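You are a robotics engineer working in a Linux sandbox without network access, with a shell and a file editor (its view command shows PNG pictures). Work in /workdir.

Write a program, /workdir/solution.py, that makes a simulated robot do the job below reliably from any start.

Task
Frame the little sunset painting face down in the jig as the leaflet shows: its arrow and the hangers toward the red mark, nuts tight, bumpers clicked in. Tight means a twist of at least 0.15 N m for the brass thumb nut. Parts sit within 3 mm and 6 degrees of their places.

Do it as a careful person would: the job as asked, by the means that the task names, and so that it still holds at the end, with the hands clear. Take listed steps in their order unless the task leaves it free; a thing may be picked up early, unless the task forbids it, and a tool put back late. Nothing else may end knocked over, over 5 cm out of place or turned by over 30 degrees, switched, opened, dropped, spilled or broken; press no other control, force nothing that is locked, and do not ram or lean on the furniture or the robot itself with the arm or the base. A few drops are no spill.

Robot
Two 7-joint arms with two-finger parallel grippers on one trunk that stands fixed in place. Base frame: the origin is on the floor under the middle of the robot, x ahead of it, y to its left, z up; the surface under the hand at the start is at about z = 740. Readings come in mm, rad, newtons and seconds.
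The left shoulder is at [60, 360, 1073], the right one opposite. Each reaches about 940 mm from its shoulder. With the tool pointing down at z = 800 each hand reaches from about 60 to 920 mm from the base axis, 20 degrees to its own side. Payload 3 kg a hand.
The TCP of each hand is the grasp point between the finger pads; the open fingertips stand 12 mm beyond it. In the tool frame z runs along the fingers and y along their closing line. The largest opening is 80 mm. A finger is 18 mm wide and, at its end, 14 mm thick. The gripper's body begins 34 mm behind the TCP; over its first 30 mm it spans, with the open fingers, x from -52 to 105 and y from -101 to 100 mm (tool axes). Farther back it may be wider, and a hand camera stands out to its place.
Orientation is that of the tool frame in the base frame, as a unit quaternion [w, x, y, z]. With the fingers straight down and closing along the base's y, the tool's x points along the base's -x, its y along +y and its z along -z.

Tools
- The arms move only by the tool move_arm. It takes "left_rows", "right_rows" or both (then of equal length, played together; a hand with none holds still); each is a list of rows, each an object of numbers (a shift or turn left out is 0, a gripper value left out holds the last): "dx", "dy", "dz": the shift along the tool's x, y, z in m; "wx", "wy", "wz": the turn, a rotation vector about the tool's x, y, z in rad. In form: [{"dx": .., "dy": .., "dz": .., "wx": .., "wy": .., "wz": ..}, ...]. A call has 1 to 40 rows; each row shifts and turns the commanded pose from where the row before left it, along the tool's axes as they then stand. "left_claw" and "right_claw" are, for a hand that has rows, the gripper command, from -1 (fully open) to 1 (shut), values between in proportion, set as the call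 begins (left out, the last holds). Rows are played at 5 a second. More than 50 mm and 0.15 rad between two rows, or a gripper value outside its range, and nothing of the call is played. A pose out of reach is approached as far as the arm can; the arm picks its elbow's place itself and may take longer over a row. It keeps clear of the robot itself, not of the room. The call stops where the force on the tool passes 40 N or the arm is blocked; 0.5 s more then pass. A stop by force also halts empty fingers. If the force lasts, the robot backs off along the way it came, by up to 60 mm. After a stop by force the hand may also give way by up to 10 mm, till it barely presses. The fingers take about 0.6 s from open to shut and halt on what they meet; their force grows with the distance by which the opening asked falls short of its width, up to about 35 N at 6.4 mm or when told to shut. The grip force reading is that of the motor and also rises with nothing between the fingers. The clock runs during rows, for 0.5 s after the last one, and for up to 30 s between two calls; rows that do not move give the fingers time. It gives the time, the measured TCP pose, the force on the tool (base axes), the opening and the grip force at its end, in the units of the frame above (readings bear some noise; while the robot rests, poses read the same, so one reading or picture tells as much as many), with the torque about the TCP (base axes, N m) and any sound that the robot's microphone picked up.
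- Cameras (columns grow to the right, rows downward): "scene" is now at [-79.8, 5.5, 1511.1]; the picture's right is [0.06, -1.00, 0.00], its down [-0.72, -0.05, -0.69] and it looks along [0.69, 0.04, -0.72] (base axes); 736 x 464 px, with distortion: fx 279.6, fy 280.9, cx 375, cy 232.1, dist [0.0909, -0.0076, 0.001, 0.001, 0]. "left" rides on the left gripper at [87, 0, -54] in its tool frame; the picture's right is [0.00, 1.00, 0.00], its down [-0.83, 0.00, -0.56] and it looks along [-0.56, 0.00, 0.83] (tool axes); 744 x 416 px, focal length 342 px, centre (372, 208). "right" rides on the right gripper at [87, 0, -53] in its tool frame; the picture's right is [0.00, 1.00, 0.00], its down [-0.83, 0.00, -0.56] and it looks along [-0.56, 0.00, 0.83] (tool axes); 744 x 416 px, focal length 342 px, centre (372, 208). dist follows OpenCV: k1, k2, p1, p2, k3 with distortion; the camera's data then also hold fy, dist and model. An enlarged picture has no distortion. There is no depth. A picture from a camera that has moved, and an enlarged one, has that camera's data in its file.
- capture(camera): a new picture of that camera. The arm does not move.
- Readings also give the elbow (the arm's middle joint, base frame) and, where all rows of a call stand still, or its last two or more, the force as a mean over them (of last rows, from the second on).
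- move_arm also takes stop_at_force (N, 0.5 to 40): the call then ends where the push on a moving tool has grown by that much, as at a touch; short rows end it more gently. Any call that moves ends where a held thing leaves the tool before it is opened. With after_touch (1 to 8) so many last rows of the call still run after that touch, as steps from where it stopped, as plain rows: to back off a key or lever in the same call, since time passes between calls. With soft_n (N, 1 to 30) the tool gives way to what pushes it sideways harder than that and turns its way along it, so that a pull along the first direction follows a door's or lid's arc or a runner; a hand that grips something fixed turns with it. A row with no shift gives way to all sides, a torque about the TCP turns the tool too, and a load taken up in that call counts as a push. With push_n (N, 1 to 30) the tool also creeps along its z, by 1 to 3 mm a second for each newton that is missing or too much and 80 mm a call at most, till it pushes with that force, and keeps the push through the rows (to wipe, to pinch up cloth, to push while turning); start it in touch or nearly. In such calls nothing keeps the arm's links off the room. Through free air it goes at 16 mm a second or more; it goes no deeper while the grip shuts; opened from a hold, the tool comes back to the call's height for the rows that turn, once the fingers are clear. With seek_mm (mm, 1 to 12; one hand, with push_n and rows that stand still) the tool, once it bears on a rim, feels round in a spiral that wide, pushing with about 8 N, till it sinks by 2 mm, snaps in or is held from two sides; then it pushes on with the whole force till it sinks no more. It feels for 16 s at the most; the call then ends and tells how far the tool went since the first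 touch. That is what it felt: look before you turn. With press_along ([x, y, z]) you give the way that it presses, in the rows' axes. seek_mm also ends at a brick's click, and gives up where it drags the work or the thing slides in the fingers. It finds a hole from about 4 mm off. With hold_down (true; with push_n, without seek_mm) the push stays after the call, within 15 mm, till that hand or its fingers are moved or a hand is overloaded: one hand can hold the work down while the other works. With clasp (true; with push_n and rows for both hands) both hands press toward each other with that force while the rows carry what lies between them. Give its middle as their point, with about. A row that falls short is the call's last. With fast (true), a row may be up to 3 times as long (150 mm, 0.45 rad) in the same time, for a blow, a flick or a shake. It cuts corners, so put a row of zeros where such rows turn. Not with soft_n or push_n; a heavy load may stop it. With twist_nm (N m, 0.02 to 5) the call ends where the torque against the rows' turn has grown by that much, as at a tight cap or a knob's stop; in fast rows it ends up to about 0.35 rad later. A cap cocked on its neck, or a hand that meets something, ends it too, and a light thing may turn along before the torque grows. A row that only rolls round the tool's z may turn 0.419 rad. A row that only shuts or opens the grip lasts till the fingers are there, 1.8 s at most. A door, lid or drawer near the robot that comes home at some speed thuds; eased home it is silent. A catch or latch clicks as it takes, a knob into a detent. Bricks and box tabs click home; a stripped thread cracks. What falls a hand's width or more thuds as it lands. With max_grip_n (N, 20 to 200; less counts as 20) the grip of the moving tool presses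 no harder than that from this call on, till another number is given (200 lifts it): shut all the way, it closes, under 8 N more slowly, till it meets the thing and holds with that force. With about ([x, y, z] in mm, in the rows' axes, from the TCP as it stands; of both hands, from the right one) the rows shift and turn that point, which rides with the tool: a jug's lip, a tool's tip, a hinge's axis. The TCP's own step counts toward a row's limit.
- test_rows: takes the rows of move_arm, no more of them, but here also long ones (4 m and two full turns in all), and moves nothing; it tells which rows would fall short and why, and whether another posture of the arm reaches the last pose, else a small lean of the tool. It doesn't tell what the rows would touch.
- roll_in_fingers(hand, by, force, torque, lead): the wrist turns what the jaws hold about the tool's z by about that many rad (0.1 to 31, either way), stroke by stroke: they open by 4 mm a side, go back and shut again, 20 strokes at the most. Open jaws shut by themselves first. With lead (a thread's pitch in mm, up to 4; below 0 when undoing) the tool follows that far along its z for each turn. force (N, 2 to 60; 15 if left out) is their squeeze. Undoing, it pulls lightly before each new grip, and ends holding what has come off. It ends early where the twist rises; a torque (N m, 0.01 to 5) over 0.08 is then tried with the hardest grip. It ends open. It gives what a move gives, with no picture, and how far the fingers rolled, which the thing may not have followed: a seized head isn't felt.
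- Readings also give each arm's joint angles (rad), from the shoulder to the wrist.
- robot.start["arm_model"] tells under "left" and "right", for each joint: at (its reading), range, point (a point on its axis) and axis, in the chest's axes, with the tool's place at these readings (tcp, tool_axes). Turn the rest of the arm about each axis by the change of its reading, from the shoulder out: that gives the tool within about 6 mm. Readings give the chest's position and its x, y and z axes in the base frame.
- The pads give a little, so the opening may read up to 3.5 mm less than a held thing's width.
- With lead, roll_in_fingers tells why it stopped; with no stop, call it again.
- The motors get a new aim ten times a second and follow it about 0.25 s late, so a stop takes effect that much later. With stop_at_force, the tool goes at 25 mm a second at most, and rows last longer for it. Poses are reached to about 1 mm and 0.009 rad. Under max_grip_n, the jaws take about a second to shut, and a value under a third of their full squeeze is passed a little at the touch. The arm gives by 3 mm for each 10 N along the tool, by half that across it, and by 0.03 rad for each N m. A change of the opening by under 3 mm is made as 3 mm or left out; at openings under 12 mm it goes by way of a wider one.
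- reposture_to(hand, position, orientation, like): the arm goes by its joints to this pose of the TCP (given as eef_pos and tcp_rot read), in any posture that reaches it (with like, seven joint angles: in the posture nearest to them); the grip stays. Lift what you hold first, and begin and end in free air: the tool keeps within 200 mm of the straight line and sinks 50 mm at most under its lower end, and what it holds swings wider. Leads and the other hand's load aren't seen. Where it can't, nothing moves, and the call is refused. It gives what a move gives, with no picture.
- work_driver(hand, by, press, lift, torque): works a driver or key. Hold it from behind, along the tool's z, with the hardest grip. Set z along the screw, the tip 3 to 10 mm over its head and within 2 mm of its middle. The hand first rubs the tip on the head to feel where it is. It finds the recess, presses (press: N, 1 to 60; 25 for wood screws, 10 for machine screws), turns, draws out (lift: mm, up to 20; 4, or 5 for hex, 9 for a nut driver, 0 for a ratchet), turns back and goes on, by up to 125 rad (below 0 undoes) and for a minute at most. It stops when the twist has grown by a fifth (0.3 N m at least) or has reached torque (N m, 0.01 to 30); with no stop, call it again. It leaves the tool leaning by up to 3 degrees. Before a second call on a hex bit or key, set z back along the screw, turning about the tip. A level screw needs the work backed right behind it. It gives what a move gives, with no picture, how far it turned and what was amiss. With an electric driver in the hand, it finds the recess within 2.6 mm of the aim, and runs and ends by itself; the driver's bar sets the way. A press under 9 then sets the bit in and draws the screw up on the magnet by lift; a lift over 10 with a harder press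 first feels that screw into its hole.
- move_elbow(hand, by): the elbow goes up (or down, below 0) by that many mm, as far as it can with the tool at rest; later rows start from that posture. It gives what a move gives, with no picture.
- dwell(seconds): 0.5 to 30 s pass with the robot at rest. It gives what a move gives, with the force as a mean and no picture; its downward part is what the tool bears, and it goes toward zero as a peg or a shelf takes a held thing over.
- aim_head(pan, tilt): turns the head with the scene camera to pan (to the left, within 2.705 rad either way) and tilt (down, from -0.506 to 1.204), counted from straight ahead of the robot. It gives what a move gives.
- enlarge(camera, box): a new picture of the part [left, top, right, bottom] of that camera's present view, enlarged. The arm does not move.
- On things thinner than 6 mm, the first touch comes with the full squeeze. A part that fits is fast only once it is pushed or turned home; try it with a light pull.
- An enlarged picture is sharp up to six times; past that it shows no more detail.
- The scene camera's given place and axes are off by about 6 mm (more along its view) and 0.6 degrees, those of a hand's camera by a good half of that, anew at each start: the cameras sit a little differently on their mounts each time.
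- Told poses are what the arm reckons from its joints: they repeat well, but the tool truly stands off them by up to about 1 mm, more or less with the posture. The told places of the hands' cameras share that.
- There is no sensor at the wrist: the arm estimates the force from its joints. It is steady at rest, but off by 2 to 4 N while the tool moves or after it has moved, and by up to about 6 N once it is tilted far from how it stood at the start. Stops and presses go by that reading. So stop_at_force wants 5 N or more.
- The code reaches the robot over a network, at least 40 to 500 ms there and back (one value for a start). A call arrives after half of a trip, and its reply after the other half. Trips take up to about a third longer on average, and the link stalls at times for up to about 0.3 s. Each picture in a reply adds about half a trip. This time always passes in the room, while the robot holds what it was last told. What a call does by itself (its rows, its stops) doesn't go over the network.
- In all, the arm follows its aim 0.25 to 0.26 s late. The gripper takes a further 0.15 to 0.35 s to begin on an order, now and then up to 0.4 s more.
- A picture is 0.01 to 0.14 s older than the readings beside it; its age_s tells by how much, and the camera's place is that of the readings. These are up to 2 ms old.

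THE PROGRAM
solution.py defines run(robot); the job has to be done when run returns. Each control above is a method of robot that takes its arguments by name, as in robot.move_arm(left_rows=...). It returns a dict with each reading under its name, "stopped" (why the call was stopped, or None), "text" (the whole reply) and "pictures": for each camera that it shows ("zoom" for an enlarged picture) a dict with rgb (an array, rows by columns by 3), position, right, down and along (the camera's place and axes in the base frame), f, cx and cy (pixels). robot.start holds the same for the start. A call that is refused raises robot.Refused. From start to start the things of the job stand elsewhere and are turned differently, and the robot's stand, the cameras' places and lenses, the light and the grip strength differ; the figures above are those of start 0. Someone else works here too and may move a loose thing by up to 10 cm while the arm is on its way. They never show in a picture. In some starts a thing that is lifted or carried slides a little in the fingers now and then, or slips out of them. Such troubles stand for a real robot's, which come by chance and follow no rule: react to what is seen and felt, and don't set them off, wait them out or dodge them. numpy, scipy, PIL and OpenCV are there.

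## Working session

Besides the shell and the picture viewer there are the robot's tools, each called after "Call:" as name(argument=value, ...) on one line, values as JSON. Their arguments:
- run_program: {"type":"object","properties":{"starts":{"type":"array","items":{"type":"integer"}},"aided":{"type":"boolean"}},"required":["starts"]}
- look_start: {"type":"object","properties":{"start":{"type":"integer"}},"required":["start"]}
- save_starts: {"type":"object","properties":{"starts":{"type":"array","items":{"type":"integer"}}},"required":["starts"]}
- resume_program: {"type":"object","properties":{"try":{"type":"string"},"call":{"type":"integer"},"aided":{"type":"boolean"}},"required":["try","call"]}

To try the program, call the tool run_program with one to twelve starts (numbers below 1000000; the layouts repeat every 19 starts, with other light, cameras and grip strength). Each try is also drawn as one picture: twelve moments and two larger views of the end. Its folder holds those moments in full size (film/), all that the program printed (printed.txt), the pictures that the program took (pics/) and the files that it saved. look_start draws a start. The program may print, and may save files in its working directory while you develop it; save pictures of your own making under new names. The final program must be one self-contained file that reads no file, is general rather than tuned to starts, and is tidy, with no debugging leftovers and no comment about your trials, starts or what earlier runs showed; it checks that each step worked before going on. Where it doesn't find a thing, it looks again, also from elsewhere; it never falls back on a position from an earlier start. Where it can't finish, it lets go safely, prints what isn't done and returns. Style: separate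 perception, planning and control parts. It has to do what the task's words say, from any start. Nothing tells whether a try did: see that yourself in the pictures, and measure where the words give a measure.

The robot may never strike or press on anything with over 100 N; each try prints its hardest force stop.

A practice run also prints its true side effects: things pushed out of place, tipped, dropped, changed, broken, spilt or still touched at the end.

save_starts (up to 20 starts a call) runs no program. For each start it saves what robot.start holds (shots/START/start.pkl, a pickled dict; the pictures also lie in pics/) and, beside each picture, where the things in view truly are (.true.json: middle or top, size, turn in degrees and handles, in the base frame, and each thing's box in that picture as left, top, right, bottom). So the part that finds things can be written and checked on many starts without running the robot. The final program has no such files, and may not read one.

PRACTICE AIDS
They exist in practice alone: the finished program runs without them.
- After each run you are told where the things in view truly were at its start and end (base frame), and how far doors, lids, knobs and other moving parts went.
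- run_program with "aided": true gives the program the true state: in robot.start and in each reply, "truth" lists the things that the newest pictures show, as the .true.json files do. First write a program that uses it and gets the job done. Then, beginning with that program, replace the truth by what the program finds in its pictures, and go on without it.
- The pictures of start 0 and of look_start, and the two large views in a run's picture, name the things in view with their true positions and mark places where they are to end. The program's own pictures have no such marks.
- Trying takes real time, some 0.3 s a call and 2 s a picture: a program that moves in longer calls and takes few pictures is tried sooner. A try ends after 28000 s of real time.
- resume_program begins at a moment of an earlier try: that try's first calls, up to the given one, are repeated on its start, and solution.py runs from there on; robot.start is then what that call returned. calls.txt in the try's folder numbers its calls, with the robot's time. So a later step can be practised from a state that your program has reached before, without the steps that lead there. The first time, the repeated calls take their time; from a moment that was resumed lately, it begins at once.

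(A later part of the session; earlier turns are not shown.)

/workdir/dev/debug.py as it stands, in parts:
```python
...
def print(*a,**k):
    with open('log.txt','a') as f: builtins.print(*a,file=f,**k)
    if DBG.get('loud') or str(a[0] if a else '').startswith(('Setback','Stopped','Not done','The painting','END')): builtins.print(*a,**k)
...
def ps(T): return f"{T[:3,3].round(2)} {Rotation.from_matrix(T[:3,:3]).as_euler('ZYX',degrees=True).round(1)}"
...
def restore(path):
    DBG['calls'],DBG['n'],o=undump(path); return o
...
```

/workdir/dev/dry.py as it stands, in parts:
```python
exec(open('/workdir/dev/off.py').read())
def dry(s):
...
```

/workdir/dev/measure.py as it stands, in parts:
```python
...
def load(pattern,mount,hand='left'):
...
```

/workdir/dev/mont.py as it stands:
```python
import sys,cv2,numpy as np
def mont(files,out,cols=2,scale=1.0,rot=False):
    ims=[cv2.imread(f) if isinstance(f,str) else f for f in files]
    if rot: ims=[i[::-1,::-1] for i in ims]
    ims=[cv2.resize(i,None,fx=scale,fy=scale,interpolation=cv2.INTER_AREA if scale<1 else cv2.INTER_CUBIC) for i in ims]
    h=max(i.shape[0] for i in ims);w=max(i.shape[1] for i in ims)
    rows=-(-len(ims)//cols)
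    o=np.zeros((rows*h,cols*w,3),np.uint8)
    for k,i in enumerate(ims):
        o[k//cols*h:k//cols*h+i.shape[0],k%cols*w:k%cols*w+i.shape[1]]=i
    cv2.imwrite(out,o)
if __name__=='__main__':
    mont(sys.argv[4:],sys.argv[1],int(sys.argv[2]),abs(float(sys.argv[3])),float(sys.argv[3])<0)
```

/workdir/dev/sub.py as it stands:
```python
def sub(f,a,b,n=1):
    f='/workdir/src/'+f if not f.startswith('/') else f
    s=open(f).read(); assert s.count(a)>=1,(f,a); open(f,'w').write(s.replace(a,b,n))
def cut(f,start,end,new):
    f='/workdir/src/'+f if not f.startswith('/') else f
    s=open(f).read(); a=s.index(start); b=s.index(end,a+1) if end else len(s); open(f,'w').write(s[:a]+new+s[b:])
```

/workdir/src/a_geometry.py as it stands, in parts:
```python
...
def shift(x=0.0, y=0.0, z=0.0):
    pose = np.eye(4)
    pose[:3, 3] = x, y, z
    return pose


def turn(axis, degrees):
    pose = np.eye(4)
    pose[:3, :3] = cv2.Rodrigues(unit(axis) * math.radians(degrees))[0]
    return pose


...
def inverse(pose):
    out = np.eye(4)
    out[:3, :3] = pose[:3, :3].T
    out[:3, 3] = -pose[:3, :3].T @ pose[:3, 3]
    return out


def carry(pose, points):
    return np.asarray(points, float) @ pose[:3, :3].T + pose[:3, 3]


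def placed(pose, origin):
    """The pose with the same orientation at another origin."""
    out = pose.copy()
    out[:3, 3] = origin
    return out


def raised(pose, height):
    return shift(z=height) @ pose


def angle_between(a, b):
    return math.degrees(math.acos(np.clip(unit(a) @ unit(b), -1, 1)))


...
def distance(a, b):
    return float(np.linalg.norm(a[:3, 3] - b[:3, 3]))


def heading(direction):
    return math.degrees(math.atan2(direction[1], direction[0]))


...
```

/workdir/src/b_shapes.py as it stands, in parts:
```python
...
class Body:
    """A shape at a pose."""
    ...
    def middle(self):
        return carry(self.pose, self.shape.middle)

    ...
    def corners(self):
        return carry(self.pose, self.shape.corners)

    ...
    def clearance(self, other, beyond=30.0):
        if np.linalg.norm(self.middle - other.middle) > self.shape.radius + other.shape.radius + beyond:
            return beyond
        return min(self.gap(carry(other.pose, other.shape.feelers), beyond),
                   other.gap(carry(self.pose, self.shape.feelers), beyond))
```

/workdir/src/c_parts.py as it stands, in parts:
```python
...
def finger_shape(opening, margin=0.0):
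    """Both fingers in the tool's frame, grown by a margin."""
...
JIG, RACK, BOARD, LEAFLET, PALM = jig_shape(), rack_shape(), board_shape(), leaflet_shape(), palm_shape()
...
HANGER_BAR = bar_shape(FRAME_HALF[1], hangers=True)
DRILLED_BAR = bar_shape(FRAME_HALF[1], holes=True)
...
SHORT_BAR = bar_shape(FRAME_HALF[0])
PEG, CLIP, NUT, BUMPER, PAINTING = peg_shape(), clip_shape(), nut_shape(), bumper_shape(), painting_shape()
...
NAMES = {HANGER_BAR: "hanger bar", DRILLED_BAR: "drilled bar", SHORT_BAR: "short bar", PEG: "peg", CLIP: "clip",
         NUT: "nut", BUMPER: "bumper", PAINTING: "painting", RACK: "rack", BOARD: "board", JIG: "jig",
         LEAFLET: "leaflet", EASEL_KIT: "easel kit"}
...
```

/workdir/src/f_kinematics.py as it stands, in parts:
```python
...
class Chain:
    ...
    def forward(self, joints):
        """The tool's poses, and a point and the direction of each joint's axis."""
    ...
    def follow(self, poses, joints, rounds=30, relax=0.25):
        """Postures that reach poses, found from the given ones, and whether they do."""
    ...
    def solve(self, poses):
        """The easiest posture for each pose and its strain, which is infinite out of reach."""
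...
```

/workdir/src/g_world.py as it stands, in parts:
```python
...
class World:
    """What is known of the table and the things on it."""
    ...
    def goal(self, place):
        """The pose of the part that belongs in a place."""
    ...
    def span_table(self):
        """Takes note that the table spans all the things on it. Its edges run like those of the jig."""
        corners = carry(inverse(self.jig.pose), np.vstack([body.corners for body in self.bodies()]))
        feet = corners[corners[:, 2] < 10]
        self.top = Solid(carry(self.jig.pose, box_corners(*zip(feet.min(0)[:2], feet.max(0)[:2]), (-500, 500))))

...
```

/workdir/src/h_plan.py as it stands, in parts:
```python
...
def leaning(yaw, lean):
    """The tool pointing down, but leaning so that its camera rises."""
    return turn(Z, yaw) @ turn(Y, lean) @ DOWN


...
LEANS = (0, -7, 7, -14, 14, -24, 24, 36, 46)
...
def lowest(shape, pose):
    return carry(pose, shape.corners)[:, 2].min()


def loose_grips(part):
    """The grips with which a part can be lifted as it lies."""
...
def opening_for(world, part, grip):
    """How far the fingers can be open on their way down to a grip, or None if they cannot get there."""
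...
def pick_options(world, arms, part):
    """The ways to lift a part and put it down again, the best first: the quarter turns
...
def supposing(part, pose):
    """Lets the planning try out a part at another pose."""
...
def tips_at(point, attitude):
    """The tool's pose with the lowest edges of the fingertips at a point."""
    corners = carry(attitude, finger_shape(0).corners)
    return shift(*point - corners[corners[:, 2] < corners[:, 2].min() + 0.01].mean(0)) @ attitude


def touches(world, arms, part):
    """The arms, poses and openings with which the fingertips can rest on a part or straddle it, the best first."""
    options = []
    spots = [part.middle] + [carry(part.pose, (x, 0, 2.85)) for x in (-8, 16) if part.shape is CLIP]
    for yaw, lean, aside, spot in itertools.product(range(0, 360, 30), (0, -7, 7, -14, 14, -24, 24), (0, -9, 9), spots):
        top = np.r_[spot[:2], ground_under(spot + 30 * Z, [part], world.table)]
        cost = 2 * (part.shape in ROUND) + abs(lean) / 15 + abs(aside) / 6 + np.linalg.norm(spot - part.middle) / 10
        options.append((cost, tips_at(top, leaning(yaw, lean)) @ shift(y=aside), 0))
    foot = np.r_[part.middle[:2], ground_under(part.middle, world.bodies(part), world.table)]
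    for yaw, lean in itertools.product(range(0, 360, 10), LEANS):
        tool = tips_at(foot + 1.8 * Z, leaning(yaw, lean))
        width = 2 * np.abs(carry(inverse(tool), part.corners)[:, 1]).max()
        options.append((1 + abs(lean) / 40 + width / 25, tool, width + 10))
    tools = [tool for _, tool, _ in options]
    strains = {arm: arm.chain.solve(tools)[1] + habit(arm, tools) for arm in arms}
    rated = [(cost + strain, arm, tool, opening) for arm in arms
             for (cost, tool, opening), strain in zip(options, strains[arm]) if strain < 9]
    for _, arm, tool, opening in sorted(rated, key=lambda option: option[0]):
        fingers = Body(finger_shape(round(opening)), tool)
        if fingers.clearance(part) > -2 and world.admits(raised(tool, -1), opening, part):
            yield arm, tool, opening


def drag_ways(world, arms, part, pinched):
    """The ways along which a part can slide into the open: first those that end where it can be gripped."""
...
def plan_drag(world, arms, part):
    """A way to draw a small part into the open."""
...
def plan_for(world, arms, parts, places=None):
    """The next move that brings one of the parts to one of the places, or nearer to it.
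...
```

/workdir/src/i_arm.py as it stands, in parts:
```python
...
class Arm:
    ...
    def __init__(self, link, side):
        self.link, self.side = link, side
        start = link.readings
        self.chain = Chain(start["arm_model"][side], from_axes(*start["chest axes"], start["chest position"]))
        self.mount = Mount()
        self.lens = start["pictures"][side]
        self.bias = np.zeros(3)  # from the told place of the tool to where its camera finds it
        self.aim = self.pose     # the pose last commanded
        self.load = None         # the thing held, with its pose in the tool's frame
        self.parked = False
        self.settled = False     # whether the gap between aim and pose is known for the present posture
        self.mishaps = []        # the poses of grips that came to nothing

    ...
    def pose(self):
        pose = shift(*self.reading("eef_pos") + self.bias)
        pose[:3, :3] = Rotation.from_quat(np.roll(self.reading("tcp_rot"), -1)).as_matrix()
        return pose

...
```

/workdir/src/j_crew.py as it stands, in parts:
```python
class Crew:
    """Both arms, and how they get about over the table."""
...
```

View /tmp/v.png

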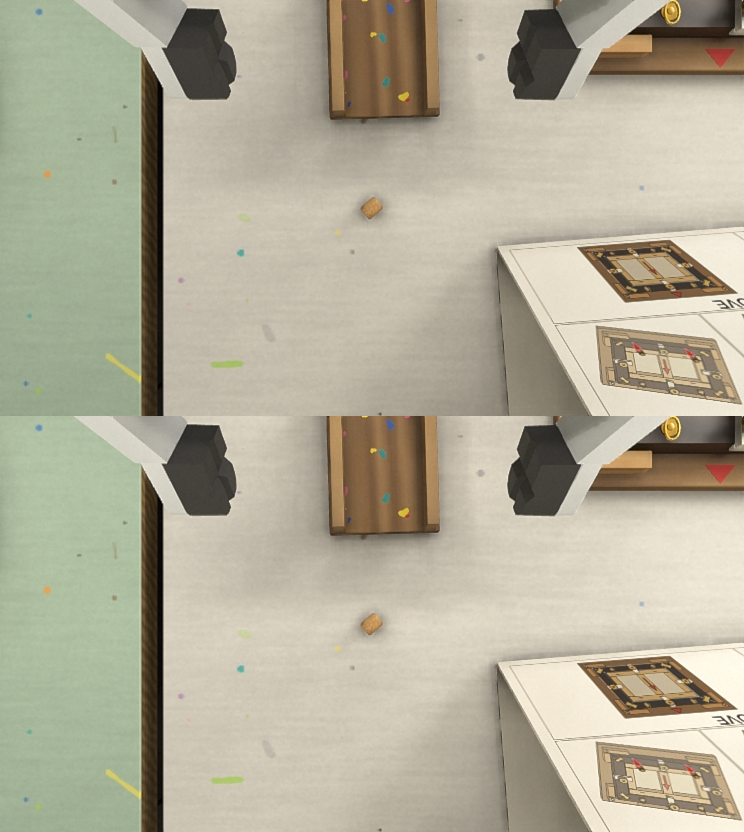

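```bash
cd /workdir && python3 - <<'E'
import cv2,numpy as np,json,glob,os
# where does the point (918,-157,747) appear in each picture?
P=np.array([918,-157,747.])
tiles=[]
fs=sorted(glob.glob('runs/060_start180/pics/*.json'),key=lambda f:int(os.path.basename(f).split('_')[0]))
for f in fs:
    p=json.load(open(f))
    if 'scene' in f or 'position' not in p: continue
    d=P-np.array(p['position']); z=d@np.array(p['along'])
    if z<50: continue
    u=p['cx']+p['f']*(d@np.array(p['right']))/z; v=p['cy']+p['f']*(d@np.array(p['down']))/z
    im=cv2.imread(f[:-5]+'.png')
    if 0<u<im.shape[1] and 0<v<im.shape[0]:
        k=200/(2*110*p['f']/z); M=np.array([[k,0,100-k*u],[0,k,100-k*v]])
        t=np.ascontiguousarray(cv2.warpAffine(im,M,(200,200))[::-1,::-1]); cv2.putText(t,os.path.basename(f)[:-5],(2,14),0,0.5,(0,0,255),1); tiles.append(t)
print(len(tiles))
tiles=tiles[:24]
while len(tiles)%6: tiles.append(np.zeros((200,200,3),np.uint8))
cv2.imwrite('/tmp/v.png',np.vstack([np.hstack(tiles[i:i+6]) for i in range(0,len(tiles),6)]))
E
```

```text
42
```

View /tmp/v.png

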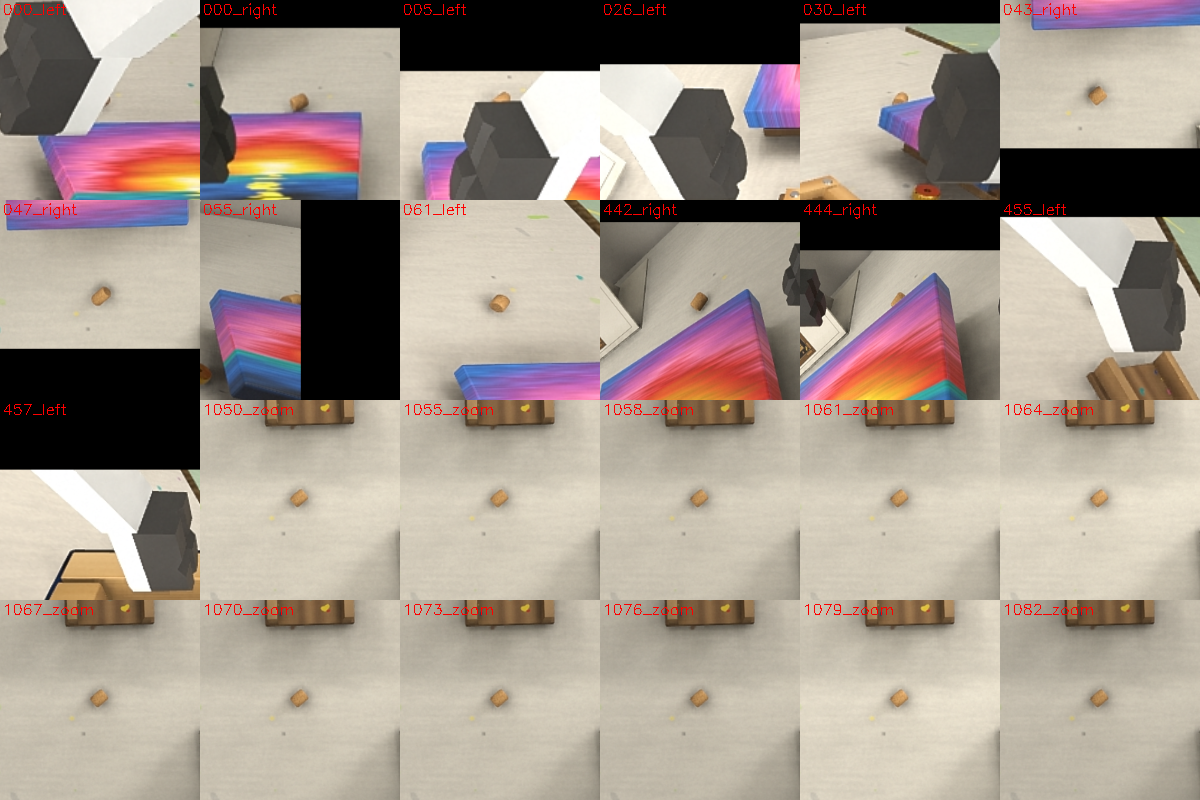

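```bash
cd /workdir && cat > dev/far.py <<'E'
exec(open('/workdir/dev/off.py').read())
import pickle
class R:
    class Refused(Exception): pass
def crew_of(s):
    r=R(); r.start=pickle.load(open(f'/workdir/shots/{s}/start.pkl','rb')); return Crew(r)
def scene180():
    crew=crew_of(180)
    w=World(Body(JIG,shift(675.5,154.5,752))); crew.world=w
    w.fixtures+= [Body(RACK,shift(770,-147,740)@turn(Z,2)),Body(BOARD,shift(570,-190,740)),Body(LEAFLET,shift(935,154,745)@turn(Y,-70))]
    w.span_table()
    for k,sh in ((0,HANGER_BAR),(2,DRILLED_BAR),(1,SHORT_BAR),(3,SHORT_BAR)): w.built['bar',k]=Body(sh,w.goal(('bar',k)))
    return crew,w
E
grep -ho "LEAFLET\|leaflet" runs/055_start175/log.txt | head -1; python3 - <<'E'
exec(open('/workdir/dev/far.py').read())
c=restore('/workdir/runs/053_start161/ck_survey.pkl')
for b in c.world.fixtures: print(NAMES[b.shape],ps(b.pose))
for b in c.world.loose:
    if b.shape is BUMPER: print(NAMES[b.shape],ps(b.pose))
print(c.world.top.corners.round())
E
```

```text
jig [674.25 154.35 752.16] [-0.  -0.1 -0.1]
leaflet [939.39 167.   740.74] [  4.5 -60.   -0.2]
easel kit [634.81 799.18 737.63] [-0.3 -0.1 -0.1]
rack [ 769.46 -148.25  740.16] [1.7 0.  0. ]
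board [ 602.1  -155.67  740.65] [-0. -0. -0.]
bumper [ 510.58 -168.33  747.16] [ 22.6  81.2 -90. ]
bumper [ 917.54 -158.48  747.11] [-89.1  86.8 141.3]
bumper [ 706.95 -113.87  754.57] [62.9 88.4 -8.3]
[[ 486. -342.  653.]
 [ 485. -342.  853.]
 [ 486.  895.  651.]
 [ 485.  895.  851.]
 [ 963. -342.  653.]
 [ 962. -342.  853.]
 [ 963.  895.  651.]
 [ 962.  895.  851.]]
```

```bash
cd /workdir && grep -H "bumper \[ *9[0-9][0-9]" runs/0*/log.txt | cut -c1-150 | tail -12; python3 - <<'E'
exec(open('/workdir/dev/far.py').read())
c=restore('/workdir/runs/053_start161/ck_nuts.pkl'); w=c.world; w.__dict__.setdefault('refuted',[])
c2=crew_of(180)
print(c.right.chain.points[0],c2.right.chain.points[0],c.link.readings['chest position'],c2.link.readings['chest position'])
part=[p for p in w.loose if p.shape is BUMPER and p.middle[0]>900][0]
for nm,cc in (('161',c),('180',c2)):
  for dx in (0,1,2,3,5):
    with supposing(part,shift(dx,0,0)@part.pose):
        grips=loose_grips(part); picks=[part.pose@g.tool for g in grips]
        s=cc.right.chain.solve(picks)[1]
        o=np.argsort(s)[:4]
        print(nm,dx,len(grips),[(round(s[k],1),round(angle_between(picks[k][:3,2],-Z)),grips[k].width,opening_for(w,part,grips[k])) for k in o])
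E
```

```text
runs/039_start47/log.txt:[1261 d256] DRAG bumper [ 917. -156.  748.] right lean 36
runs/039_start47/log.txt:[1283 d260] DRAG bumper [ 918. -156.  748.] right lean 36
runs/039_start47/log.txt:[1304 d264] DRAG bumper [ 919. -157.  748.] right lean 36
runs/039_start47/log.txt:[1325 d268] DRAG bumper [ 919. -157.  748.] right lean 36
runs/039_start47/log.txt:[1346 d272] DRAG bumper [ 926. -153.  748.] right lean 46
runs/039_start47/log.txt:[1363 d275] DRAG bumper [ 924. -156.  748.] right lean 46
runs/039_start47/log.txt:[1380 d278] DRAG bumper [ 924. -156.  748.] right lean 46
runs/039_start47/log.txt:[1397 d281] DRAG bumper [ 925. -156.  748.] right lean 46
runs/041_start47/log.txt:[1261 d256] DRAG bumper [ 917. -156.  748.] right lean 36 o31
runs/044_start123/log.txt:[900 d214] DRAG bumper [ 917. -159.  746.] right lean 36 o31
runs/045_start142/log.txt:[935 d208] DRAG bumper [ 918. -158.  746.] right lean 36 o31
runs/053_start161/log.txt:[946 d211] DRAG bumper [ 918. -158.  747.] right lean 36 o31
[  60.  -360.1 1072.9] [  59.9 -360.  1073. ] [0.1, -0.0, 1073.0] [-0.1, -0.0, 1073.0]
161 0 120 [(np.float64(inf), 0, 17, 29), (np.float64(inf), 0, 17, 29), (np.float64(inf), 0, 17, 29), (np.float64(inf), 0, 17, 29)]
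161 1 120 [(np.float64(inf), 0, 17, 29), (np.float64(inf), 0, 17, 29), (np.float64(inf), 0, 17, 29), (np.float64(inf), 0, 17, 29)]
161 2 120 [(np.float64(inf), 0, 17, 29), (np.float64(inf), 0, 17, 29), (np.float64(inf), 0, 17, 29), (np.float64(inf), 0, 17, 29)]
161 3 120 [(np.float64(inf), 0, 17, 29), (np.float64(inf), 0, 17, 29), (np.float64(inf), 0, 17, 29), (np.float64(inf), 0, 17, 29)]
161 5 120 [(np.float64(inf), 0, 17, 29), (np.float64(inf), 0, 17, 29), (np.float64(inf), 0, 17, 29), (np.float64(inf), 0, 17, 29)]
180 0 120 [(np.float64(inf), 0, 17, 29), (np.float64(inf), 0, 17, 29), (np.float64(inf), 0, 17, 29), (np.float64(inf), 0, 17, 29)]
180 1 120 [(np.float64(inf), 0, 17, 29), (np.float64(inf), 0, 17, 29), (np.float64(inf), 0, 17, 29), (np.float64(inf), 0, 17, 29)]
180 2 120 [(np.float64(inf), 0, 17, 29), (np.float64(inf), 0, 17, 29), (np.float64(inf), 0, 17, 29), (np.float64(inf), 0, 17, 29)]
180 3 120 [(np.float64(inf), 0, 17, 29), (np.float64(inf), 0, 17, 29), (np.float64(inf), 0, 17, 29), (np.float64(inf), 0, 17, 29)]
180 5 120 [(np.float64(inf), 0, 17, 29), (np.float64(inf), 0, 17, 29), (np.float64(inf), 0, 17, 29), (np.float64(inf), 0, 17, 29)]
```

```bash
cd /workdir && cat > /tmp/t1.py <<'E'
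exec(open('/workdir/dev/far.py').read())
c=restore('/workdir/runs/053_start161/ck_nuts.pkl'); w=c.world; w.__dict__.setdefault('refuted',[])
part=[p for p in w.loose if p.shape is BUMPER and p.middle[0]>900][0]
print(ps(part.pose),part.middle,w.table,heading(part.pose[:3,2]))
t0=time.time()
for dx,dy,dz in ((0,0,0),(1,0,0),(2,0,0),(-1,0,0),(0,2,0),(0,0,-1),(0,0,1),(4,0,0)):
    with supposing(part,shift(dx,dy,dz)@part.pose):
        T=list(itertools.islice(touches(w,c.arms,part),30))
        p=plan_drag(w,c.arms,part)
        print((dx,dy,dz),len(T),[(a.side[0],round(angle_between(t[:3,2],-Z)),round(heading(t[:3,2])),round(o),round(a.chain.solve([t])[1][0],1)) for a,t,o in T[:8]], p and (p.way.round(),round(p.opening)),round(time.time()-t0))
E
python3 /tmp/t1.py
```

```text
[ 917.54 -158.48  747.11] [-89.1  86.8 141.3] [ 917.54 -158.48  747.11] 740.1639002452401 129.61194064923737
(0, 0, 0) 0 [] None 1
(1, 0, 0) 2 [('r', 36, 10, 31, np.float64(4.2)), ('r', 36, 20, 30, np.float64(4.9))] None 5
(2, 0, 0) 3 [('r', 46, -10, 30, np.float64(3.9)), ('r', 36, 10, 31, np.float64(4.6)), ('r', 36, 20, 30, np.float64(5.4))] None 8
(-1, 0, 0) 0 [] None 9
(0, 2, 0) 3 [('r', 46, 0, 31, np.float64(2.9)), ('r', 36, 20, 30, np.float64(4.7)), ('r', 36, 0, 31, np.float64(4.7))] (array([-35.,   0.,   0.]), 31) 12
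(0, 0, -1) 0 [] None 13
(0, 0, 1) 0 [] None 14
(4, 0, 0) 1 [('r', 46, -10, 30, np.float64(4.4))] None 17
```

```bash
cd /workdir && cat > /tmp/t2.py <<'E'
exec(open('/workdir/dev/far.py').read())
c=restore('/workdir/runs/053_start161/ck_nuts.pkl'); w=c.world
part=[p for p in w.loose if p.shape is BUMPER and p.middle[0]>900][0]
ch=c.right.chain; print(ch.limits.round(2))
foot=np.r_[part.middle[:2],w.table]
for lean in (24,36,41,46):
  for yaw in (160,180,190,200,220):
    tool=tips_at(foot+1.8*Z,leaning(yaw,lean))
    out=[]
    for rounds in (30,60,150):
        for s in (-2.3,0.7):
            seed=ch.REST.copy(); seed[6]=s
            j,r=ch.follow(tool[None],seed,rounds=rounds)
            out.append(round(distance(ch.forward(j)[0][0],tool),1))
    j,r=ch.follow(tool[None],j,rounds=40,relax=0)
    print(lean,yaw,out,round(distance(ch.forward(j)[0][0],tool),1),j[0])
E
python3 /tmp/t2.py
```

```text
[[-2.86  2.86]
 [-1.73  1.73]
 [-2.86  2.86]
 [ 0.55  3.04]
 [-2.86  2.86]
 [-0.58  3.12]
 [-3.65  2.08]]
24 160 [224.6, 152.4, 40.4, 158.0, 251.9, 158.0] 202.2 [ 0.42  1.67 -1.43  0.61  1.34  1.07  2.02]
24 180 [46.1, 142.4, 46.1, 142.3, 46.1, 142.3] 166.6 [ 0.42  1.67 -1.28  0.61  1.34  0.98  2.02]
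24 190 [46.8, 140.1, 46.8, 140.0, 46.8, 140.0] 157.4 [ 0.41  1.67 -1.19  0.61  1.34  0.95  2.02]
24 200 [46.9, 142.7, 46.9, 142.7, 46.9, 142.7] 156.4 [ 0.39  1.67 -1.1   0.61  1.33  0.94  2.02]
24 220 [43.5, 33.7, 43.5, 237.1, 43.5, 237.7] 234.6 [ 0.26  1.67 -0.66  0.61  0.96  0.97  2.02]
36 160 [12.8, 105.1, 55.8, 83.2, 100.4, 68.2] 169.3 [ 0.64  1.67 -1.64  0.61  1.37  0.86  2.02]
36 180 [0.0, 12.4, 0.0, 12.0, 0.0, 12.0] 102.0 [ 0.68  1.67 -1.34  0.67  1.44  0.62  2.02]
36 190 [0.0, 1.2, 0.0, 1.2, 0.0, 1.2] 52.5 [ 0.61  1.67 -1.16  0.63  1.47  0.58  2.02]
36 200 [0.0, 0.9, 0.0, 0.9, 0.0, 0.9] 17.7 [ 0.55  1.67 -1.03  0.61  1.5   0.61  2.02]
36 220 [52.7, 56.0, 47.0, 55.9, 46.2, 55.9] 55.5 [ 0.32  1.56 -0.38  0.61  1.01  0.65  2.02]
41 160 [42.5, 111.9, 42.3, 152.3, 42.3, 155.7] 226.4 [ 0.83  1.67 -1.67  0.86  1.37  0.73  2.02]
41 180 [0.0, 39.9, 0.0, 40.0, 0.0, 40.0] 103.7 [ 0.72  1.67 -1.29  0.75  1.46  0.49  2.02]
41 190 [0.0, 0.9, 0.0, 0.9, 0.0, 0.9] 37.6 [ 0.64  1.67 -1.08  0.68  1.51  0.45  2.02]
41 200 [0.0, 0.6, 0.0, 0.6, 0.0, 0.6] 0.6 [ 0.57  1.64 -0.9   0.66  1.55  0.48  2.02]
41 220 [0.2, 0.1, 0.2, 0.1, 0.2, 0.1] 19.6 [ 0.26  1.52 -0.13  0.61  0.88  0.51  2.02]
46 160 [0.0, 217.1, 0.0, 215.7, 0.0, 215.4] 250.4 [ 0.9   1.67 -1.67  0.97  1.37  0.64  2.02]
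46 180 [0.0, 66.9, 0.0, 66.8, 0.0, 66.8] 110.0 [ 0.75  1.67 -1.25  0.78  1.47  0.37  2.02]
46 190 [0.0, 0.9, 0.0, 0.9, 0.0, 0.9] 25.5 [ 0.64  1.67 -0.97  0.69  1.54  0.32  2.02]
46 200 [0.0, 0.4, 0.0, 0.4, 0.0, 0.4] 0.4 [ 0.54  1.6  -0.7   0.68  1.53  0.34  2.02]
46 220 [14.0, 0.0, 14.0, 0.0, 14.0, 0.0] 0.0 [0.09 1.49 0.32 0.72 0.51 0.33 2.02]
```

```bash
cd /workdir && cat > /tmp/t2.py <<'E'
exec(open('/workdir/dev/far.py').read())
c=restore('/workdir/runs/053_start161/ck_nuts.pkl'); w=c.world
part=[p for p in w.loose if p.shape is BUMPER and p.middle[0]>900][0]
ch=c.right.chain
foot=np.r_[part.middle[:2],w.table]
for lean in (30,33,36,41,46):
  for yaw in range(160,231,10):
    tool=tips_at(foot+1.8*Z,leaning(yaw,lean))
    width = 2 * np.abs(carry(inverse(tool), part.corners)[:, 1]).max()
    j,s=ch.solve([tool]); o=width+10
    if np.isfinite(s[0]): print(lean,yaw,round(s[0],1),j[0],round(o),[round(w.clearance(Body(sh,raised(tool,-1)),part),1) for sh in (finger_shape(round(o)),PALM)],round(Body(finger_shape(round(o)),tool).clearance(part),1))
E
python3 /tmp/t2.py; sed -n '/^class Body/,/^def [a-z_]*(/p' src/b_shapes.py | head -60
```

```text
36 180 4.5 [ 0.29  1.5  -0.14  0.65 -0.13  0.4  -2.71] 31 [np.float64(0.8), np.float64(1.1)] 4.9
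36 190 3.8 [ 0.24  1.48 -0.02  0.69 -0.06  0.34 -3.02] 31 [np.float64(0.8), np.float64(2.7)] 4.9
36 200 4.5 [ 0.15  1.49  0.17  0.68 -0.09  0.36 -3.3 ] 30 [np.float64(0.8), np.float64(2.8)] 4.8
41 170 4.1 [ 0.37  1.5  -0.3   0.69 -0.24  0.36 -2.32] 30 [np.float64(0.8), np.float64(6.1)] 4.6
41 180 3.1 [ 0.32  1.46 -0.21  0.77 -0.16  0.24 -2.63] 31 [np.float64(0.8), np.float64(1.1)] 4.9
41 190 2.8 [ 0.25  1.45 -0.04  0.79 -0.07  0.18 -3.  ] 31 [np.float64(0.8), np.float64(-4.1)] 4.8
41 200 3.5 [ 0.12  1.47  0.21  0.78 -0.14  0.2  -3.29] 30 [np.float64(0.8), np.float64(-3.9)] 4.7
46 160 5.3 [ 0.42  1.54 -0.44  0.63 -0.36  0.44 -1.97] 30 [np.float64(0.8), np.float64(-3.8)] 4.9
46 170 3.5 [ 0.42  1.49 -0.42  0.77 -0.28  0.24 -2.19] 30 [np.float64(0.8), np.float64(2.4)] 4.6
46 180 2.9 [ 0.36  1.47 -0.3   0.82 -0.17  0.11 -2.53] 31 [np.float64(0.8), np.float64(1.1)] 4.9
46 190 2.6 [ 0.26  1.46 -0.08  0.83 -0.07  0.05 -2.96] 31 [np.float64(0.8), np.float64(-11.1)] 4.8
46 200 3.3 [ 0.1   1.48  0.25  0.83 -0.2   0.07 -3.28] 30 [np.float64(0.8), np.float64(-11.0)] 4.5
class Body:
    """A shape at a pose."""
    shape: Shape
    pose: np.ndarray

    @property
    def middle(self):
        return carry(self.pose, self.shape.middle)

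    def hides(self, points, eye):
        local = inverse(self.pose)
        return self.shape.hides(carry(local, points), carry(local, eye))

    @property
    def corners(self):
        return carry(self.pose, self.shape.corners)

    @property
    def inner(self):
        """Points well inside the body."""
        return carry(self.pose, self.shape.middle + 0.7 * (self.shape.feelers - self.shape.middle))

    def overlaps(self, other):
        """Whether a good part of this body lies within the other."""
        inner = carry(inverse(other.pose), self.inner)
        return np.mean(np.any([solid.gap(inner) < 0 for solid in other.shape.solids], axis=0)) > 0.2

    def gap(self, points, beyond=30.0):
        """The least distance of points from the body, or beyond if they are all farther."""
        local, least = carry(inverse(self.pose), points), beyond
        local = local[np.all((local > self.shape.low - beyond) & (local < self.shape.high + beyond), axis=1)]
        if len(local):
            least = min(least, *(solid.gap(local).min() for solid in self.shape.solids))
        return least

    def clearance(self, other, beyond=30.0):
        if np.linalg.norm(self.middle - other.middle) > self.shape.radius + other.shape.radius + beyond:
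            return beyond
        return min(self.gap(carry(other.pose, other.shape.feelers), beyond),
                   other.gap(carry(self.pose, self.shape.feelers), beyond))
```

```bash
cd /workdir && cat > dev/far_test.py <<'E'
exec(open('/workdir/dev/far.py').read())
c=restore('/workdir/runs/053_start161/ck_nuts.pkl'); w=c.world; w.__dict__.setdefault('refuted',[])
part=[p for p in w.loose if p.shape is BUMPER and p.middle[0]>900][0]
w.loose=[part]; rack=[b for b in w.fixtures if b.shape is RACK][0]
rng=np.random.default_rng(1); n=ok=0; t0=time.time(); S=float(sys.argv[1]); N=int(sys.argv[2])
for k in range(N):
    d=rng.uniform(-1,1,3)*(S,S,0.7); e=rng.uniform(-1,1,3)*(2,2,0.7); yaw=rng.uniform(-1,1)*S*5
    with supposing(part,shift(*d)@placed(turn(Z,yaw)@part.pose,part.pose[:3,3])), supposing(rack,shift(*e)@rack.pose):
        try: p=plan_for(w,c.arms,[part],[('bumper',1)])
        except Setback: p=None
        part.failures=0; n+=1; ok+=p is not None
        if isinstance(p,Drag):
            with supposing(part,shift(*p.way)@part.pose): g=any(pick_options(w,c.arms,part))
            print(d.round(),'drag',p.way.round(),round(angle_between(p.tool[:3,2],-Z)),round(heading(p.tool[:3,2])),round(lowest(finger_shape(0),p.tool)-w.table,1),'then grip' if g else 'AGAIN')
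        else: print(d.round(),p and 'pick')
print(ok,'of',n,round((time.time()-t0)/n,1),'s each')
E
python3 dev/far_test.py 3 14
```

```text
[ 0.  3. -0.] drag [-35.   0.   0.] 36 0 1.8 AGAIN
[-1.  0. -1.] None
[-1. -0. -1.] None
[-1. -0.  1.] None
[-2.  3.  0.] drag [-35.   0.   0.] 36 0 1.8 AGAIN
[ 3. -3.  0.] None
[ 1. -1.  0.] None
[2. 1. 0.] None
[2. 2. 1.] None
[ 1.  2. -0.] None
[-2. -0.  1.] None
[3. 2. 1.] None
[ 2. -3.  0.] None
[-2. -1. -1.] None
2 of 14 2.9 s each
```

```bash
cd /workdir && python3 - <<'E'
exec(open('/workdir/dev/sub.py').read())
sub('h_plan.py','''    for yaw, lean in itertools.product(range(0, 360, 10), LEANS):
        tool = tips_at(foot + 1.8 * Z, leaning(yaw, lean))
        width = 2 * np.abs(carry(inverse(tool), part.corners)[:, 1]).max()
        options.append((1 + abs(lean) / 40 + width / 25, tool, width + 10))''','''    heights = np.arange(1.8, max(2.0, part.middle[2] - foot[2]), 2.0)
    for yaw, lean, height in itertools.product(range(0, 360, 10), (*LEANS, 30, 33, 41), heights):
        tool = tips_at(foot + height * Z, leaning(yaw, lean))
        width = 2 * np.abs(carry(inverse(tool), part.corners)[:, 1]).max()
        options.append((abs(lean) / 40 + width / 25 + height / 2, tool, width + 10))''')
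E
python3 dev/far_test.py 3 14
```

```text
[ 0.  3. -0.] drag [-53.  14.   0.] 36 0 5.8 then grip
[-1.  0. -1.] None
[-1. -0. -1.] None
[-1. -0.  1.] None
[-2.  3.  0.] drag [-53.  14.   0.] 36 0 5.8 AGAIN
[ 3. -3.  0.] None
[ 1. -1.  0.] None
[2. 1. 0.] drag [-53.  14.   0.] 36 0 5.8 AGAIN
[2. 2. 1.] drag [-34.  -9.   0.] 41 -10 5.8 AGAIN
[ 1.  2. -0.] drag [-34.   9.   0.] 36 0 3.8 AGAIN
[-2. -0.  1.] drag [-53.  14.   0.] 33 0 5.8 AGAIN
[3. 2. 1.] drag [-35.   0.   0.] 41 0 5.8 AGAIN
[ 2. -3.  0.] drag [-35.   0.   0.] 41 -10 5.8 AGAIN
[-2. -1. -1.] drag [-53.  14.   0.] 33 0 5.8 AGAIN
9 of 14 4.5 s each
```

```bash
cd /workdir && cat > /tmp/t2.py <<'E'
exec(open('/workdir/dev/far.py').read())
c=restore('/workdir/runs/053_start161/ck_nuts.pkl'); w=c.world
part=[p for p in w.loose if p.shape is BUMPER and p.middle[0]>900][0]; w.loose=[part]
ch=c.right.chain
rack=[b for b in w.fixtures if b.shape is RACK][0]
part.pose=shift(-1,0,0)@part.pose
T=list(itertools.islice(touches(w,c.arms,part),30))
ways=list(drag_ways(w,c.arms,part,True)); print([tuple(x[:2].round()) for x in ways])
for a,t,o in T:
    print(round(angle_between(t[:3,2],-Z)),round(heading(t[:3,2])),round(lowest(finger_shape(0),t)-w.table,1),round(a.chain.solve([t])[1][0],1),[round(Body(PALM,shift(-d,0,-1)@t).clearance(rack),1) for d in (0,10,20,30,40,50)])
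for d in (20,35,45,55):
    with supposing(part,shift(-d,0,0)@part.pose):
        grips=loose_grips(part); picks=[part.pose@g.tool for g in grips]
        s=ch.solve(picks)[1]; o=np.argsort(s)[:40]
        print(d,[(round(s[k],1),round(angle_between(picks[k][:3,2],-Z)),round(heading(picks[k][:3,2])),opening_for(w,part,grips[k])) for k in o if np.isfinite(s[k])][::3])
E
python3 /tmp/t2.py | sed 's/np.float64//g'
```

```text
[((-78.0), (-78.0)), ((-55.0), (-95.0)), ((-57.0), (-57.0)), ((-48.0), (-28.0)), ((-40.0), (-69.0)), ((-53.0), (-14.0)), ((-39.0), (-39.0)), ((-55.0), (0.0)), ((-53.0), (14.0)), ((-28.0), (-106.0)), ((-34.0), (-9.0)), ((-28.0), (-48.0)), ((-35.0), (0.0)), ((-30.0), (-18.0)), ((-25.0), (-25.0)), ((-21.0), (-77.0)), ((-78.0), (-78.0)), ((-55.0), (-95.0)), ((-57.0), (-57.0)), ((-48.0), (-28.0)), ((-40.0), (-69.0)), ((-53.0), (-14.0)), ((-39.0), (-39.0)), ((-55.0), (0.0)), ((-53.0), (14.0)), ((-28.0), (-106.0)), ((-48.0), (27.0)), ((-34.0), (-9.0)), ((-28.0), (-48.0)), ((-35.0), (0.0)), ((-30.0), (-18.0)), ((-34.0), (9.0)), ((-69.0), (40.0)), ((-25.0), (-25.0)), ((-21.0), (-77.0)), ((-57.0), (57.0))]
41 -10 1.8 3.8 [(5.4), (3.3), (3.6), (-0.7), (-2.9), (-3.5)]
36 10 3.8 3.3 [(3.0), (-4.9), (-7.0), (-7.5), (-7.7), (-7.2)]
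46 -10 3.8 3.1 [(3.3), (0.2), (-0.2), (-3.3), (-4.2), (-4.8)]
41 -10 3.8 3.6 [(6.6), (4.7), (3.7), (1.2), (-1.5), (-1.5)]
36 20 3.8 4.0 [(3.2), (-4.4), (-7.7), (-7.2), (-7.4), (-7.8)]
36 10 5.8 3.2 [(4.2), (-3.7), (-5.7), (-6.4), (-6.1), (-5.6)]
46 -10 5.8 3.0 [(3.6), (1.7), (1.1), (-1.3), (-2.8), (-2.8)]
41 -10 5.8 3.4 [(8.6), (6.2), (5.7), (3.1), (0.5), (0.5)]
33 10 3.8 4.8 [(6.8), (-1.5), (-4.9), (-4.5), (-4.9), (-5.1)]
36 20 5.8 3.8 [(4.4), (-3.2), (-6.1), (-5.6), (-6.3), (-6.4)]
33 10 5.8 4.5 [(6.9), (-0.4), (-4.8), (-4.5), (-4.2), (-3.9)]
33 20 5.8 5.2 [(8.1), (0.2), (-4.4), (-4.5), (-4.2), (-3.9)]
20 [((3.6), 46, 40, None)]
35 [((1.4), 24, 40, 29), ((2.3), 46, 40, None)]
45 [((0.7), 24, 40, 29), ((1.8), 46, 40, None), ((4.0), 14, 40, 29)]
55 [((0.5), 24, 40, 29), ((1.6), 14, 40, 29), ((1.7), 46, 40, None), ((3.1), 36, -50, None), ((3.1), 46, -50, None)]
```

```bash
cd /workdir && for f in runs/041_start47 runs/044_start123 runs/045_start142 runs/053_start161; do grep -A9 "DRAG bumper" $f/log.txt | cut -c1-140; echo; done; grep -h "DRAG" runs/04[1-9]*/log.txt runs/05*/log.txt | cut -c1-100; sed -n '/^def held(/,/^def /p;/^def refit(/,/^def /p' src/e_detect.py
```

```text
[1261 d256] DRAG bumper [ 917. -156.  748.] right lean 36 o31
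  d257_examine_bumper s=0.91 [-0.1 -0.5  0.3  0.3 -2.4  0. ]
  touch 0.6 -1.81 [-0.8  1.8  6.4] 18.9
  dragged [-33.42   8.36   0.7 ] [-33.81   9.06   0.  ] [ 2.8 -0.8  3.1]
  d258_examine_bumper s=0.91 [-0.1  0.9 -0.4 -0.3 -0.   0. ]
[1279 d258] DRAG bumper [ 883. -148.  748.] right lean 24 o0
  d259_examine_bumper s=0.91 [ 0.  -0.3 -0.1 -0.  -0.  -0. ]
  touch 1.69 -1.5 [-0.6  0.1  4.8] 0.0
  dragged [-28.45  20.14   0.29] [-28.96  19.65   0.  ] [2.  0.3 2.1]
  d260_examine_bumper s=0.06 [-0.  -0.2 -3.8 -5.1 -0.4 -0. ]
[1293 d260] ! [ 855. -127.  748.]
Setback: the bumper is not where it was.
[1302 d262] bumper [ 875. -136.  749.] right lean 24 w14 -> ('bumper', 1)
  d263_examine_bumper s=0.74 [-0.2 -0.1  0.   0.  -0.  -0. ]
  d264_examine_bumper s=0.81 [-0.4  0.3  0.   0.  -0.  -0. ]

[900 d214] DRAG bumper [ 917. -159.  746.] right lean 36 o31
  d215_examine_bumper s=0.90 [-0.6  0.4  0.2 -0.8 -2.1 -0. ]
  feel drag True 0.38 0.8
  closed drag 19.0
  d216_examine_bumper s=0.90 [ 0.1  0.3  0.5 -0.4  0.  -0. ]
[916 d216] DRAG bumper [ 883. -151.  747.] right lean 24 o29
  d217_examine_bumper s=0.88 [-0.7  1.2 -0.3 -1.1 -1.5  0. ]
  feel drag True -0.21 -1.0
  closed drag 16.3
  d218_examine_bumper s=0.92 [ -0.   -1.7   0.6 -10.4   0.3  -0. ]
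[931 d218] bumper [ 862. -227.  747.] right lean 14 w14 -> (array([ 749., -274.,  747.]), 0)
  d219_examine_bumper s=0.91 [ 0.   0.2 -0.2 -0.2  0.  -0. ]
  d220_examine_bumper s=0.91 [ 0.  -0.3  0.4  0.2 -0.   0. ]
  closed take 12.8
  d221_load_bumper s=0.78 [ 0.2 -0.   0.8 -0.  -0.  -0. ]

[935 d208] DRAG bumper [ 918. -158.  746.] right lean 36 o31
  d209_examine_bumper s=0.85/0.75 [-0.   0.2  0.5 -0.  -3.6 -0. ]
  feel drag True 0.66 2.3
  closed drag 19.0
  d210_examine_bumper s=0.91/0.87 [ 0.  -0.1 -0.4 -1.  -0.1 -0. ]
[949 d210] DRAG bumper [ 884. -149.  747.] right lean 24 o30
  d211_examine_bumper s=0.90/0.87 [-0.   0.1 -0.1  0.   0.   0. ]
  feel drag True -0.18 1.9
  closed drag 18.5
  d212_examine_bumper s=0.90/0.87 [ 0.   0.   0.2 -0.5 -0.   0. ]
[964 d212] DRAG bumper [ 853. -167.  747.] right lean 14 o30
  d213_examine_bumper s=0.90/0.87 [-0.   0.  -0.1 -0.1 -0.   0. ]
  feel drag True -0.04 1.5
  closed drag 18.5
  d214_examine_bumper s=0.91/0.89 [ 0.5  0.1  0.1 -0.6 -0.6 -0. ]
[979 d214] bumper [ 826. -274.  746.] right lean 0 w14 -> (array([ 750., -272.,  747.]), 0)
  d215_examine_bumper s=0.89/0.91 [-0.4 -0.3 -0.5 -0.3  0.5  0. ]
  d216_examine_bumper s=0.81/0.82 [0.3 0.  0.1 0.1 0.6 0. ]
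  closed take 12.9
  d217_load_bumper s=0.84/0.93 [ 0.8  0.1  2.   0.2 -1.9  0. ]

[946 d211] DRAG bumper [ 918. -158.  747.] right lean 36 o31
  d212_examine_bumper s=0.86/0.77 [-0.1  0.2  0.4 -0.7 -4.5  0. ]
  feel drag False 0.83 8.2
  closed drag 18.9
  d213_examine_bumper s=0.90/0.85 [ 0.1  0.5  0.5 -0.4  0.  -0. ]
[964 d213] DRAG bumper [ 884. -150.  747.] right lean 24 o29
  d214_examine_bumper s=0.84/0.88 [-1.3  1.  -0.5 -1.6 -2.2  0. ]
  feel drag True 0.22 3.0
  closed drag 16.5
  d215_examine_bumper s=0.91/0.87 [-0.1 -3.3  1.  -8.6  0.3 -0. ]
[979 d215] bumper [ 864. -226.  747.] right lean 14 w14 -> (array([ 749., -274.,  747.]), 0)
  d216_examine_bumper s=0.91/0.91 [-0.   0.   0.2 -0.1  0.   0. ]
  d217_examine_bumper s=0.91/0.93 [-0.  -0.1  0.1  0.3 -0.  -0. ]
  closed take 12.8
  d218_load_bumper s=0.80/0.93 [ 0.2 -0.   0.7 -0.  -0.  -0. ]

[1261 d256] DRAG bumper [ 917. -156.  748.] right lean 36 o31
[1279 d258] DRAG bumper [ 883. -148.  748.] right lean 24 o0
[588 d135] DRAG clip [341.   3. 747.] left lean 0 o0
[63 d4] DRAG clip [642. -45. 756.] left lean 0 o0
[897 d173] DRAG bumper [ 437. -297.  747.] right lean 0 o0
[279 d58] DRAG peg [632.  -8. 747.] left lean 0 o0
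[279 d59] DRAG peg [ 873. -212.  746.] right lean 14 o0
[949 d187] DRAG bumper [ 695. -241.  747.] right lean 0 o0
[974 d191] DRAG bumper [ 698. -236.  747.] right lean 0 o27
[457 d103] DRAG clip [393.  45. 743.] left lean 0 o0
[478 d110] DRAG clip [538.  50. 748.] right lean 0 o0
[482 d111] DRAG clip [538.  50. 748.] right lean 0 o0
[770 d177] DRAG nut [ 407. -297.  746.] right lean 0 o0
[914 d211] DRAG bumper [ 436. -298.  747.] right lean 0 o0
[900 d214] DRAG bumper [ 917. -159.  746.] right lean 36 o31
[916 d216] DRAG bumper [ 883. -151.  747.] right lean 24 o29
[719 d165] DRAG nut [446.  67. 748.] right lean 0 o0
[850 d195] DRAG nut [521. 158. 751.] left lean 0 o0
[1030 d238] DRAG bumper [ 522. -431.  747.] right lean 0 o31
[264 d54] DRAG peg [582. -72. 751.] left lean 0 o0
[288 d59] DRAG peg [632.  -8. 746.] left lean 0 o0
[272 d55] DRAG peg [ 873. -211.  747.] right lean 14 o0
[803 d186] DRAG nut [ 520. -328.  748.] right lean 7 o33
[918 d220] DRAG bumper [ 695. -241.  748.] right lean 0 o0
[943 d224] DRAG bumper [ 699. -228.  748.] right lean 0 o29
[439 d102] DRAG clip [393.  44. 743.] left lean 0 o0
[443 d103] DRAG clip [392.  45. 745.] left lean 0 o0
[446 d104] DRAG clip [393.  44. 743.] left lean 0 o0
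[448 d105] DRAG clip [392.  45. 745.] left lean 0 o0
[451 d106] DRAG clip [394.  44. 743.] right lean 0 o0
[459 d106] DRAG clip [493. -52. 744.] left lean 0 o0
[63 d4] DRAG clip [643. -45. 755.] left lean 0 o0
[88 d8] DRAG clip [643. -44. 755.] right lean 0 o0
[862 d192] DRAG bumper [ 435. -298.  747.] right lean 0 o0
[935 d208] DRAG bumper [ 918. -158.  746.] right lean 36 o31
[949 d210] DRAG bumper [ 884. -149.  747.] right lean 24 o30
[964 d212] DRAG bumper [ 853. -167.  747.] right lean 14 o30
[756 d171] DRAG nut [447.  66. 748.] left lean 7 o32
[263 d54] DRAG peg [ 873. -212.  746.] right lean 14 o0
[785 d174] DRAG nut [ 520. -328.  747.] right lean 7 o33
[463 d106] DRAG clip [394.  44. 743.] left lean 0 o0
[507 d116] DRAG clip [538.  50. 747.] right lean 0 o0
[486 d110] DRAG clip [813. 133. 745.] left lean 7 o0
[482 d110] DRAG clip [495. -50. 746.] left lean 0 o0
[290 d58] DRAG peg [632.  -7. 747.] left lean 0 o0
[67 d5] DRAG clip [642. -45. 756.] right lean 0 o0
[91 d9] DRAG clip [640. -41. 756.] left lean 0 o0
[883 d191] DRAG bumper [ 437. -297.  747.] right lean 0 o0
[946 d211] DRAG bumper [ 918. -158.  747.] right lean 36 o31
[964 d213] DRAG bumper [ 884. -150.  747.] right lean 24 o29
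[310 d63] DRAG peg [632.  -9. 746.] left lean 0 o0
[280 d54] DRAG peg [ 873. -210.  746.] right lean 14 o0
[811 d174] DRAG nut [ 520. -327.  747.] right lean 7 o33
[465 d101] DRAG clip [394.  44. 743.] left lean 0 o0
[469 d102] DRAG clip [392.  45. 746.] left lean 0 o0
[513 d114] DRAG clip [538.  49. 747.] right lean 0 o0
[517 d115] DRAG clip [538.  50. 747.] right lean 0 o0
[483 d105] DRAG clip [494. -51. 746.] left lean 0 o0
[64 d4] DRAG clip [642. -45. 755.] left lean 0 o0
[90 d8] DRAG clip [642. -45. 755.] right lean 0 o0
def refit(views, body, known, table, thorough):
    """The fit of a loose thing that should lie about where body does. views[0] is the newest.
    A thorough search also tries the other ways in which it could lie."""
    view, screens = views[0], screening(known)
    if body.shape in LIES:
        guess = hunt(view, [body], 4, screens)[0][1]
        match = fit(guess, views, (2, 1.5, 1, 0.7), Prior(body.pose, (5, 5, 1), (4, 4, 15)), screens, play=0.6)
        match = unsunk(match, views, known, table)
        spot = np.r_[body.middle[:2], ground_under(body.middle, known, table)]
        other = thorough and recognise(views, spot, [body.shape], known, table, 15)
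        doubtful = match.support > 0.5 and two_faced(body, view)
        if other and other.merit > match.merit * (2 if doubtful else 1):
            match = other
        if thorough and wrong_way_up(match.body, view):
            guess = set_down(NUT, match.body.pose @ turn(X, 180), np.r_[match.body.middle[:2], spot[2]])
            match = fit(guess, views, (3, 2, 1.5, 1, 0.7), lying(guess.pose), screens, play=0.6)
    else:
        match = locate(view, [view], [body], 12 if thorough else 6, screens)
        match = aslant(match, [view], known, table) if match.support < 0.7 else match
    match = grounded(match, [view], known, table)
    match.support = match.supports[0]
    match.body.pose = alike(match.body, body.pose)
    return match


def sighted(view, body, screens, along=(1.5, 1.5, 0.02), about=(0.02, 0.02, 0.3)):
def held(view, guess):
    """The fit of a part in the fingers. If the view says so, it has slid along the pads or turned between them."""
    tool = view.tool

    def worth(match):
        """A large turn is unlikely. A bar's long edges show wherever it has slid to, so its others count for more."""
        evenness = (1 + match.balance) / 2 if guess.shape in BARS else 1
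        return match.support * evenness - angle_apart(match.body.pose, guess.pose) / 200

    def fitted(pose, reaches, sinking, tilting, *moves):
        """The best of the fits that start from a pose moved along x and z of the tool, and turned about its y."""
        matches = []
        for x, z, tilt in itertools.product(*moves):
            start = tool @ shift(x, 0, z) @ turn(Y, tilt) @ inverse(tool) @ pose
            prior = Prior(start, (2, 0.1, sinking), (0.1, tilting, 0.5), tool[:3, :3])
            matches.append(fit(Body(guess.shape, start), [view], reaches + (1, 0.7, 0.7, 0.5, 0.4), prior, play=0.01))
        return max(matches, key=worth)

    if guess.shape in LIES:
        firm = fitted(guess.pose, (2, 1.5), 0.02, 0.1 if guess.shape in ROUND else 1.0, [0], [0], [0])
        loose = fitted(guess.pose, (3, 2, 1.5), 3, 4, [0], [0], [0])
        if max(firm.support, loose.support) < 0.7:
            loose = fitted(guess.pose, (3, 2, 1.5), 3, 4, (0, -5, 5), (0, 4), (0, -8, 8))
    else:
        tilts = np.arange(-4, 4.1, 0.8)
        firm = loose = fitted(guess.pose, (1,), 0.05, 0.2, (0, -2, 2), [0], tilts)
        if worth(firm) < 0.8:
            rough = fitted(guess.pose, (3, 2, 1.5), 3, 4, (0, -6, 6, -12, 12, -20, 20), (0, 4, 9, 14), (0, -8, 8))
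            loose = fitted(rough.body.pose, (1,), 3, 0.2, [0], [0], tilts)
    return loose if worth(loose) > worth(firm) + 0.07 else firm


def held_out(view, guess, tool):
```

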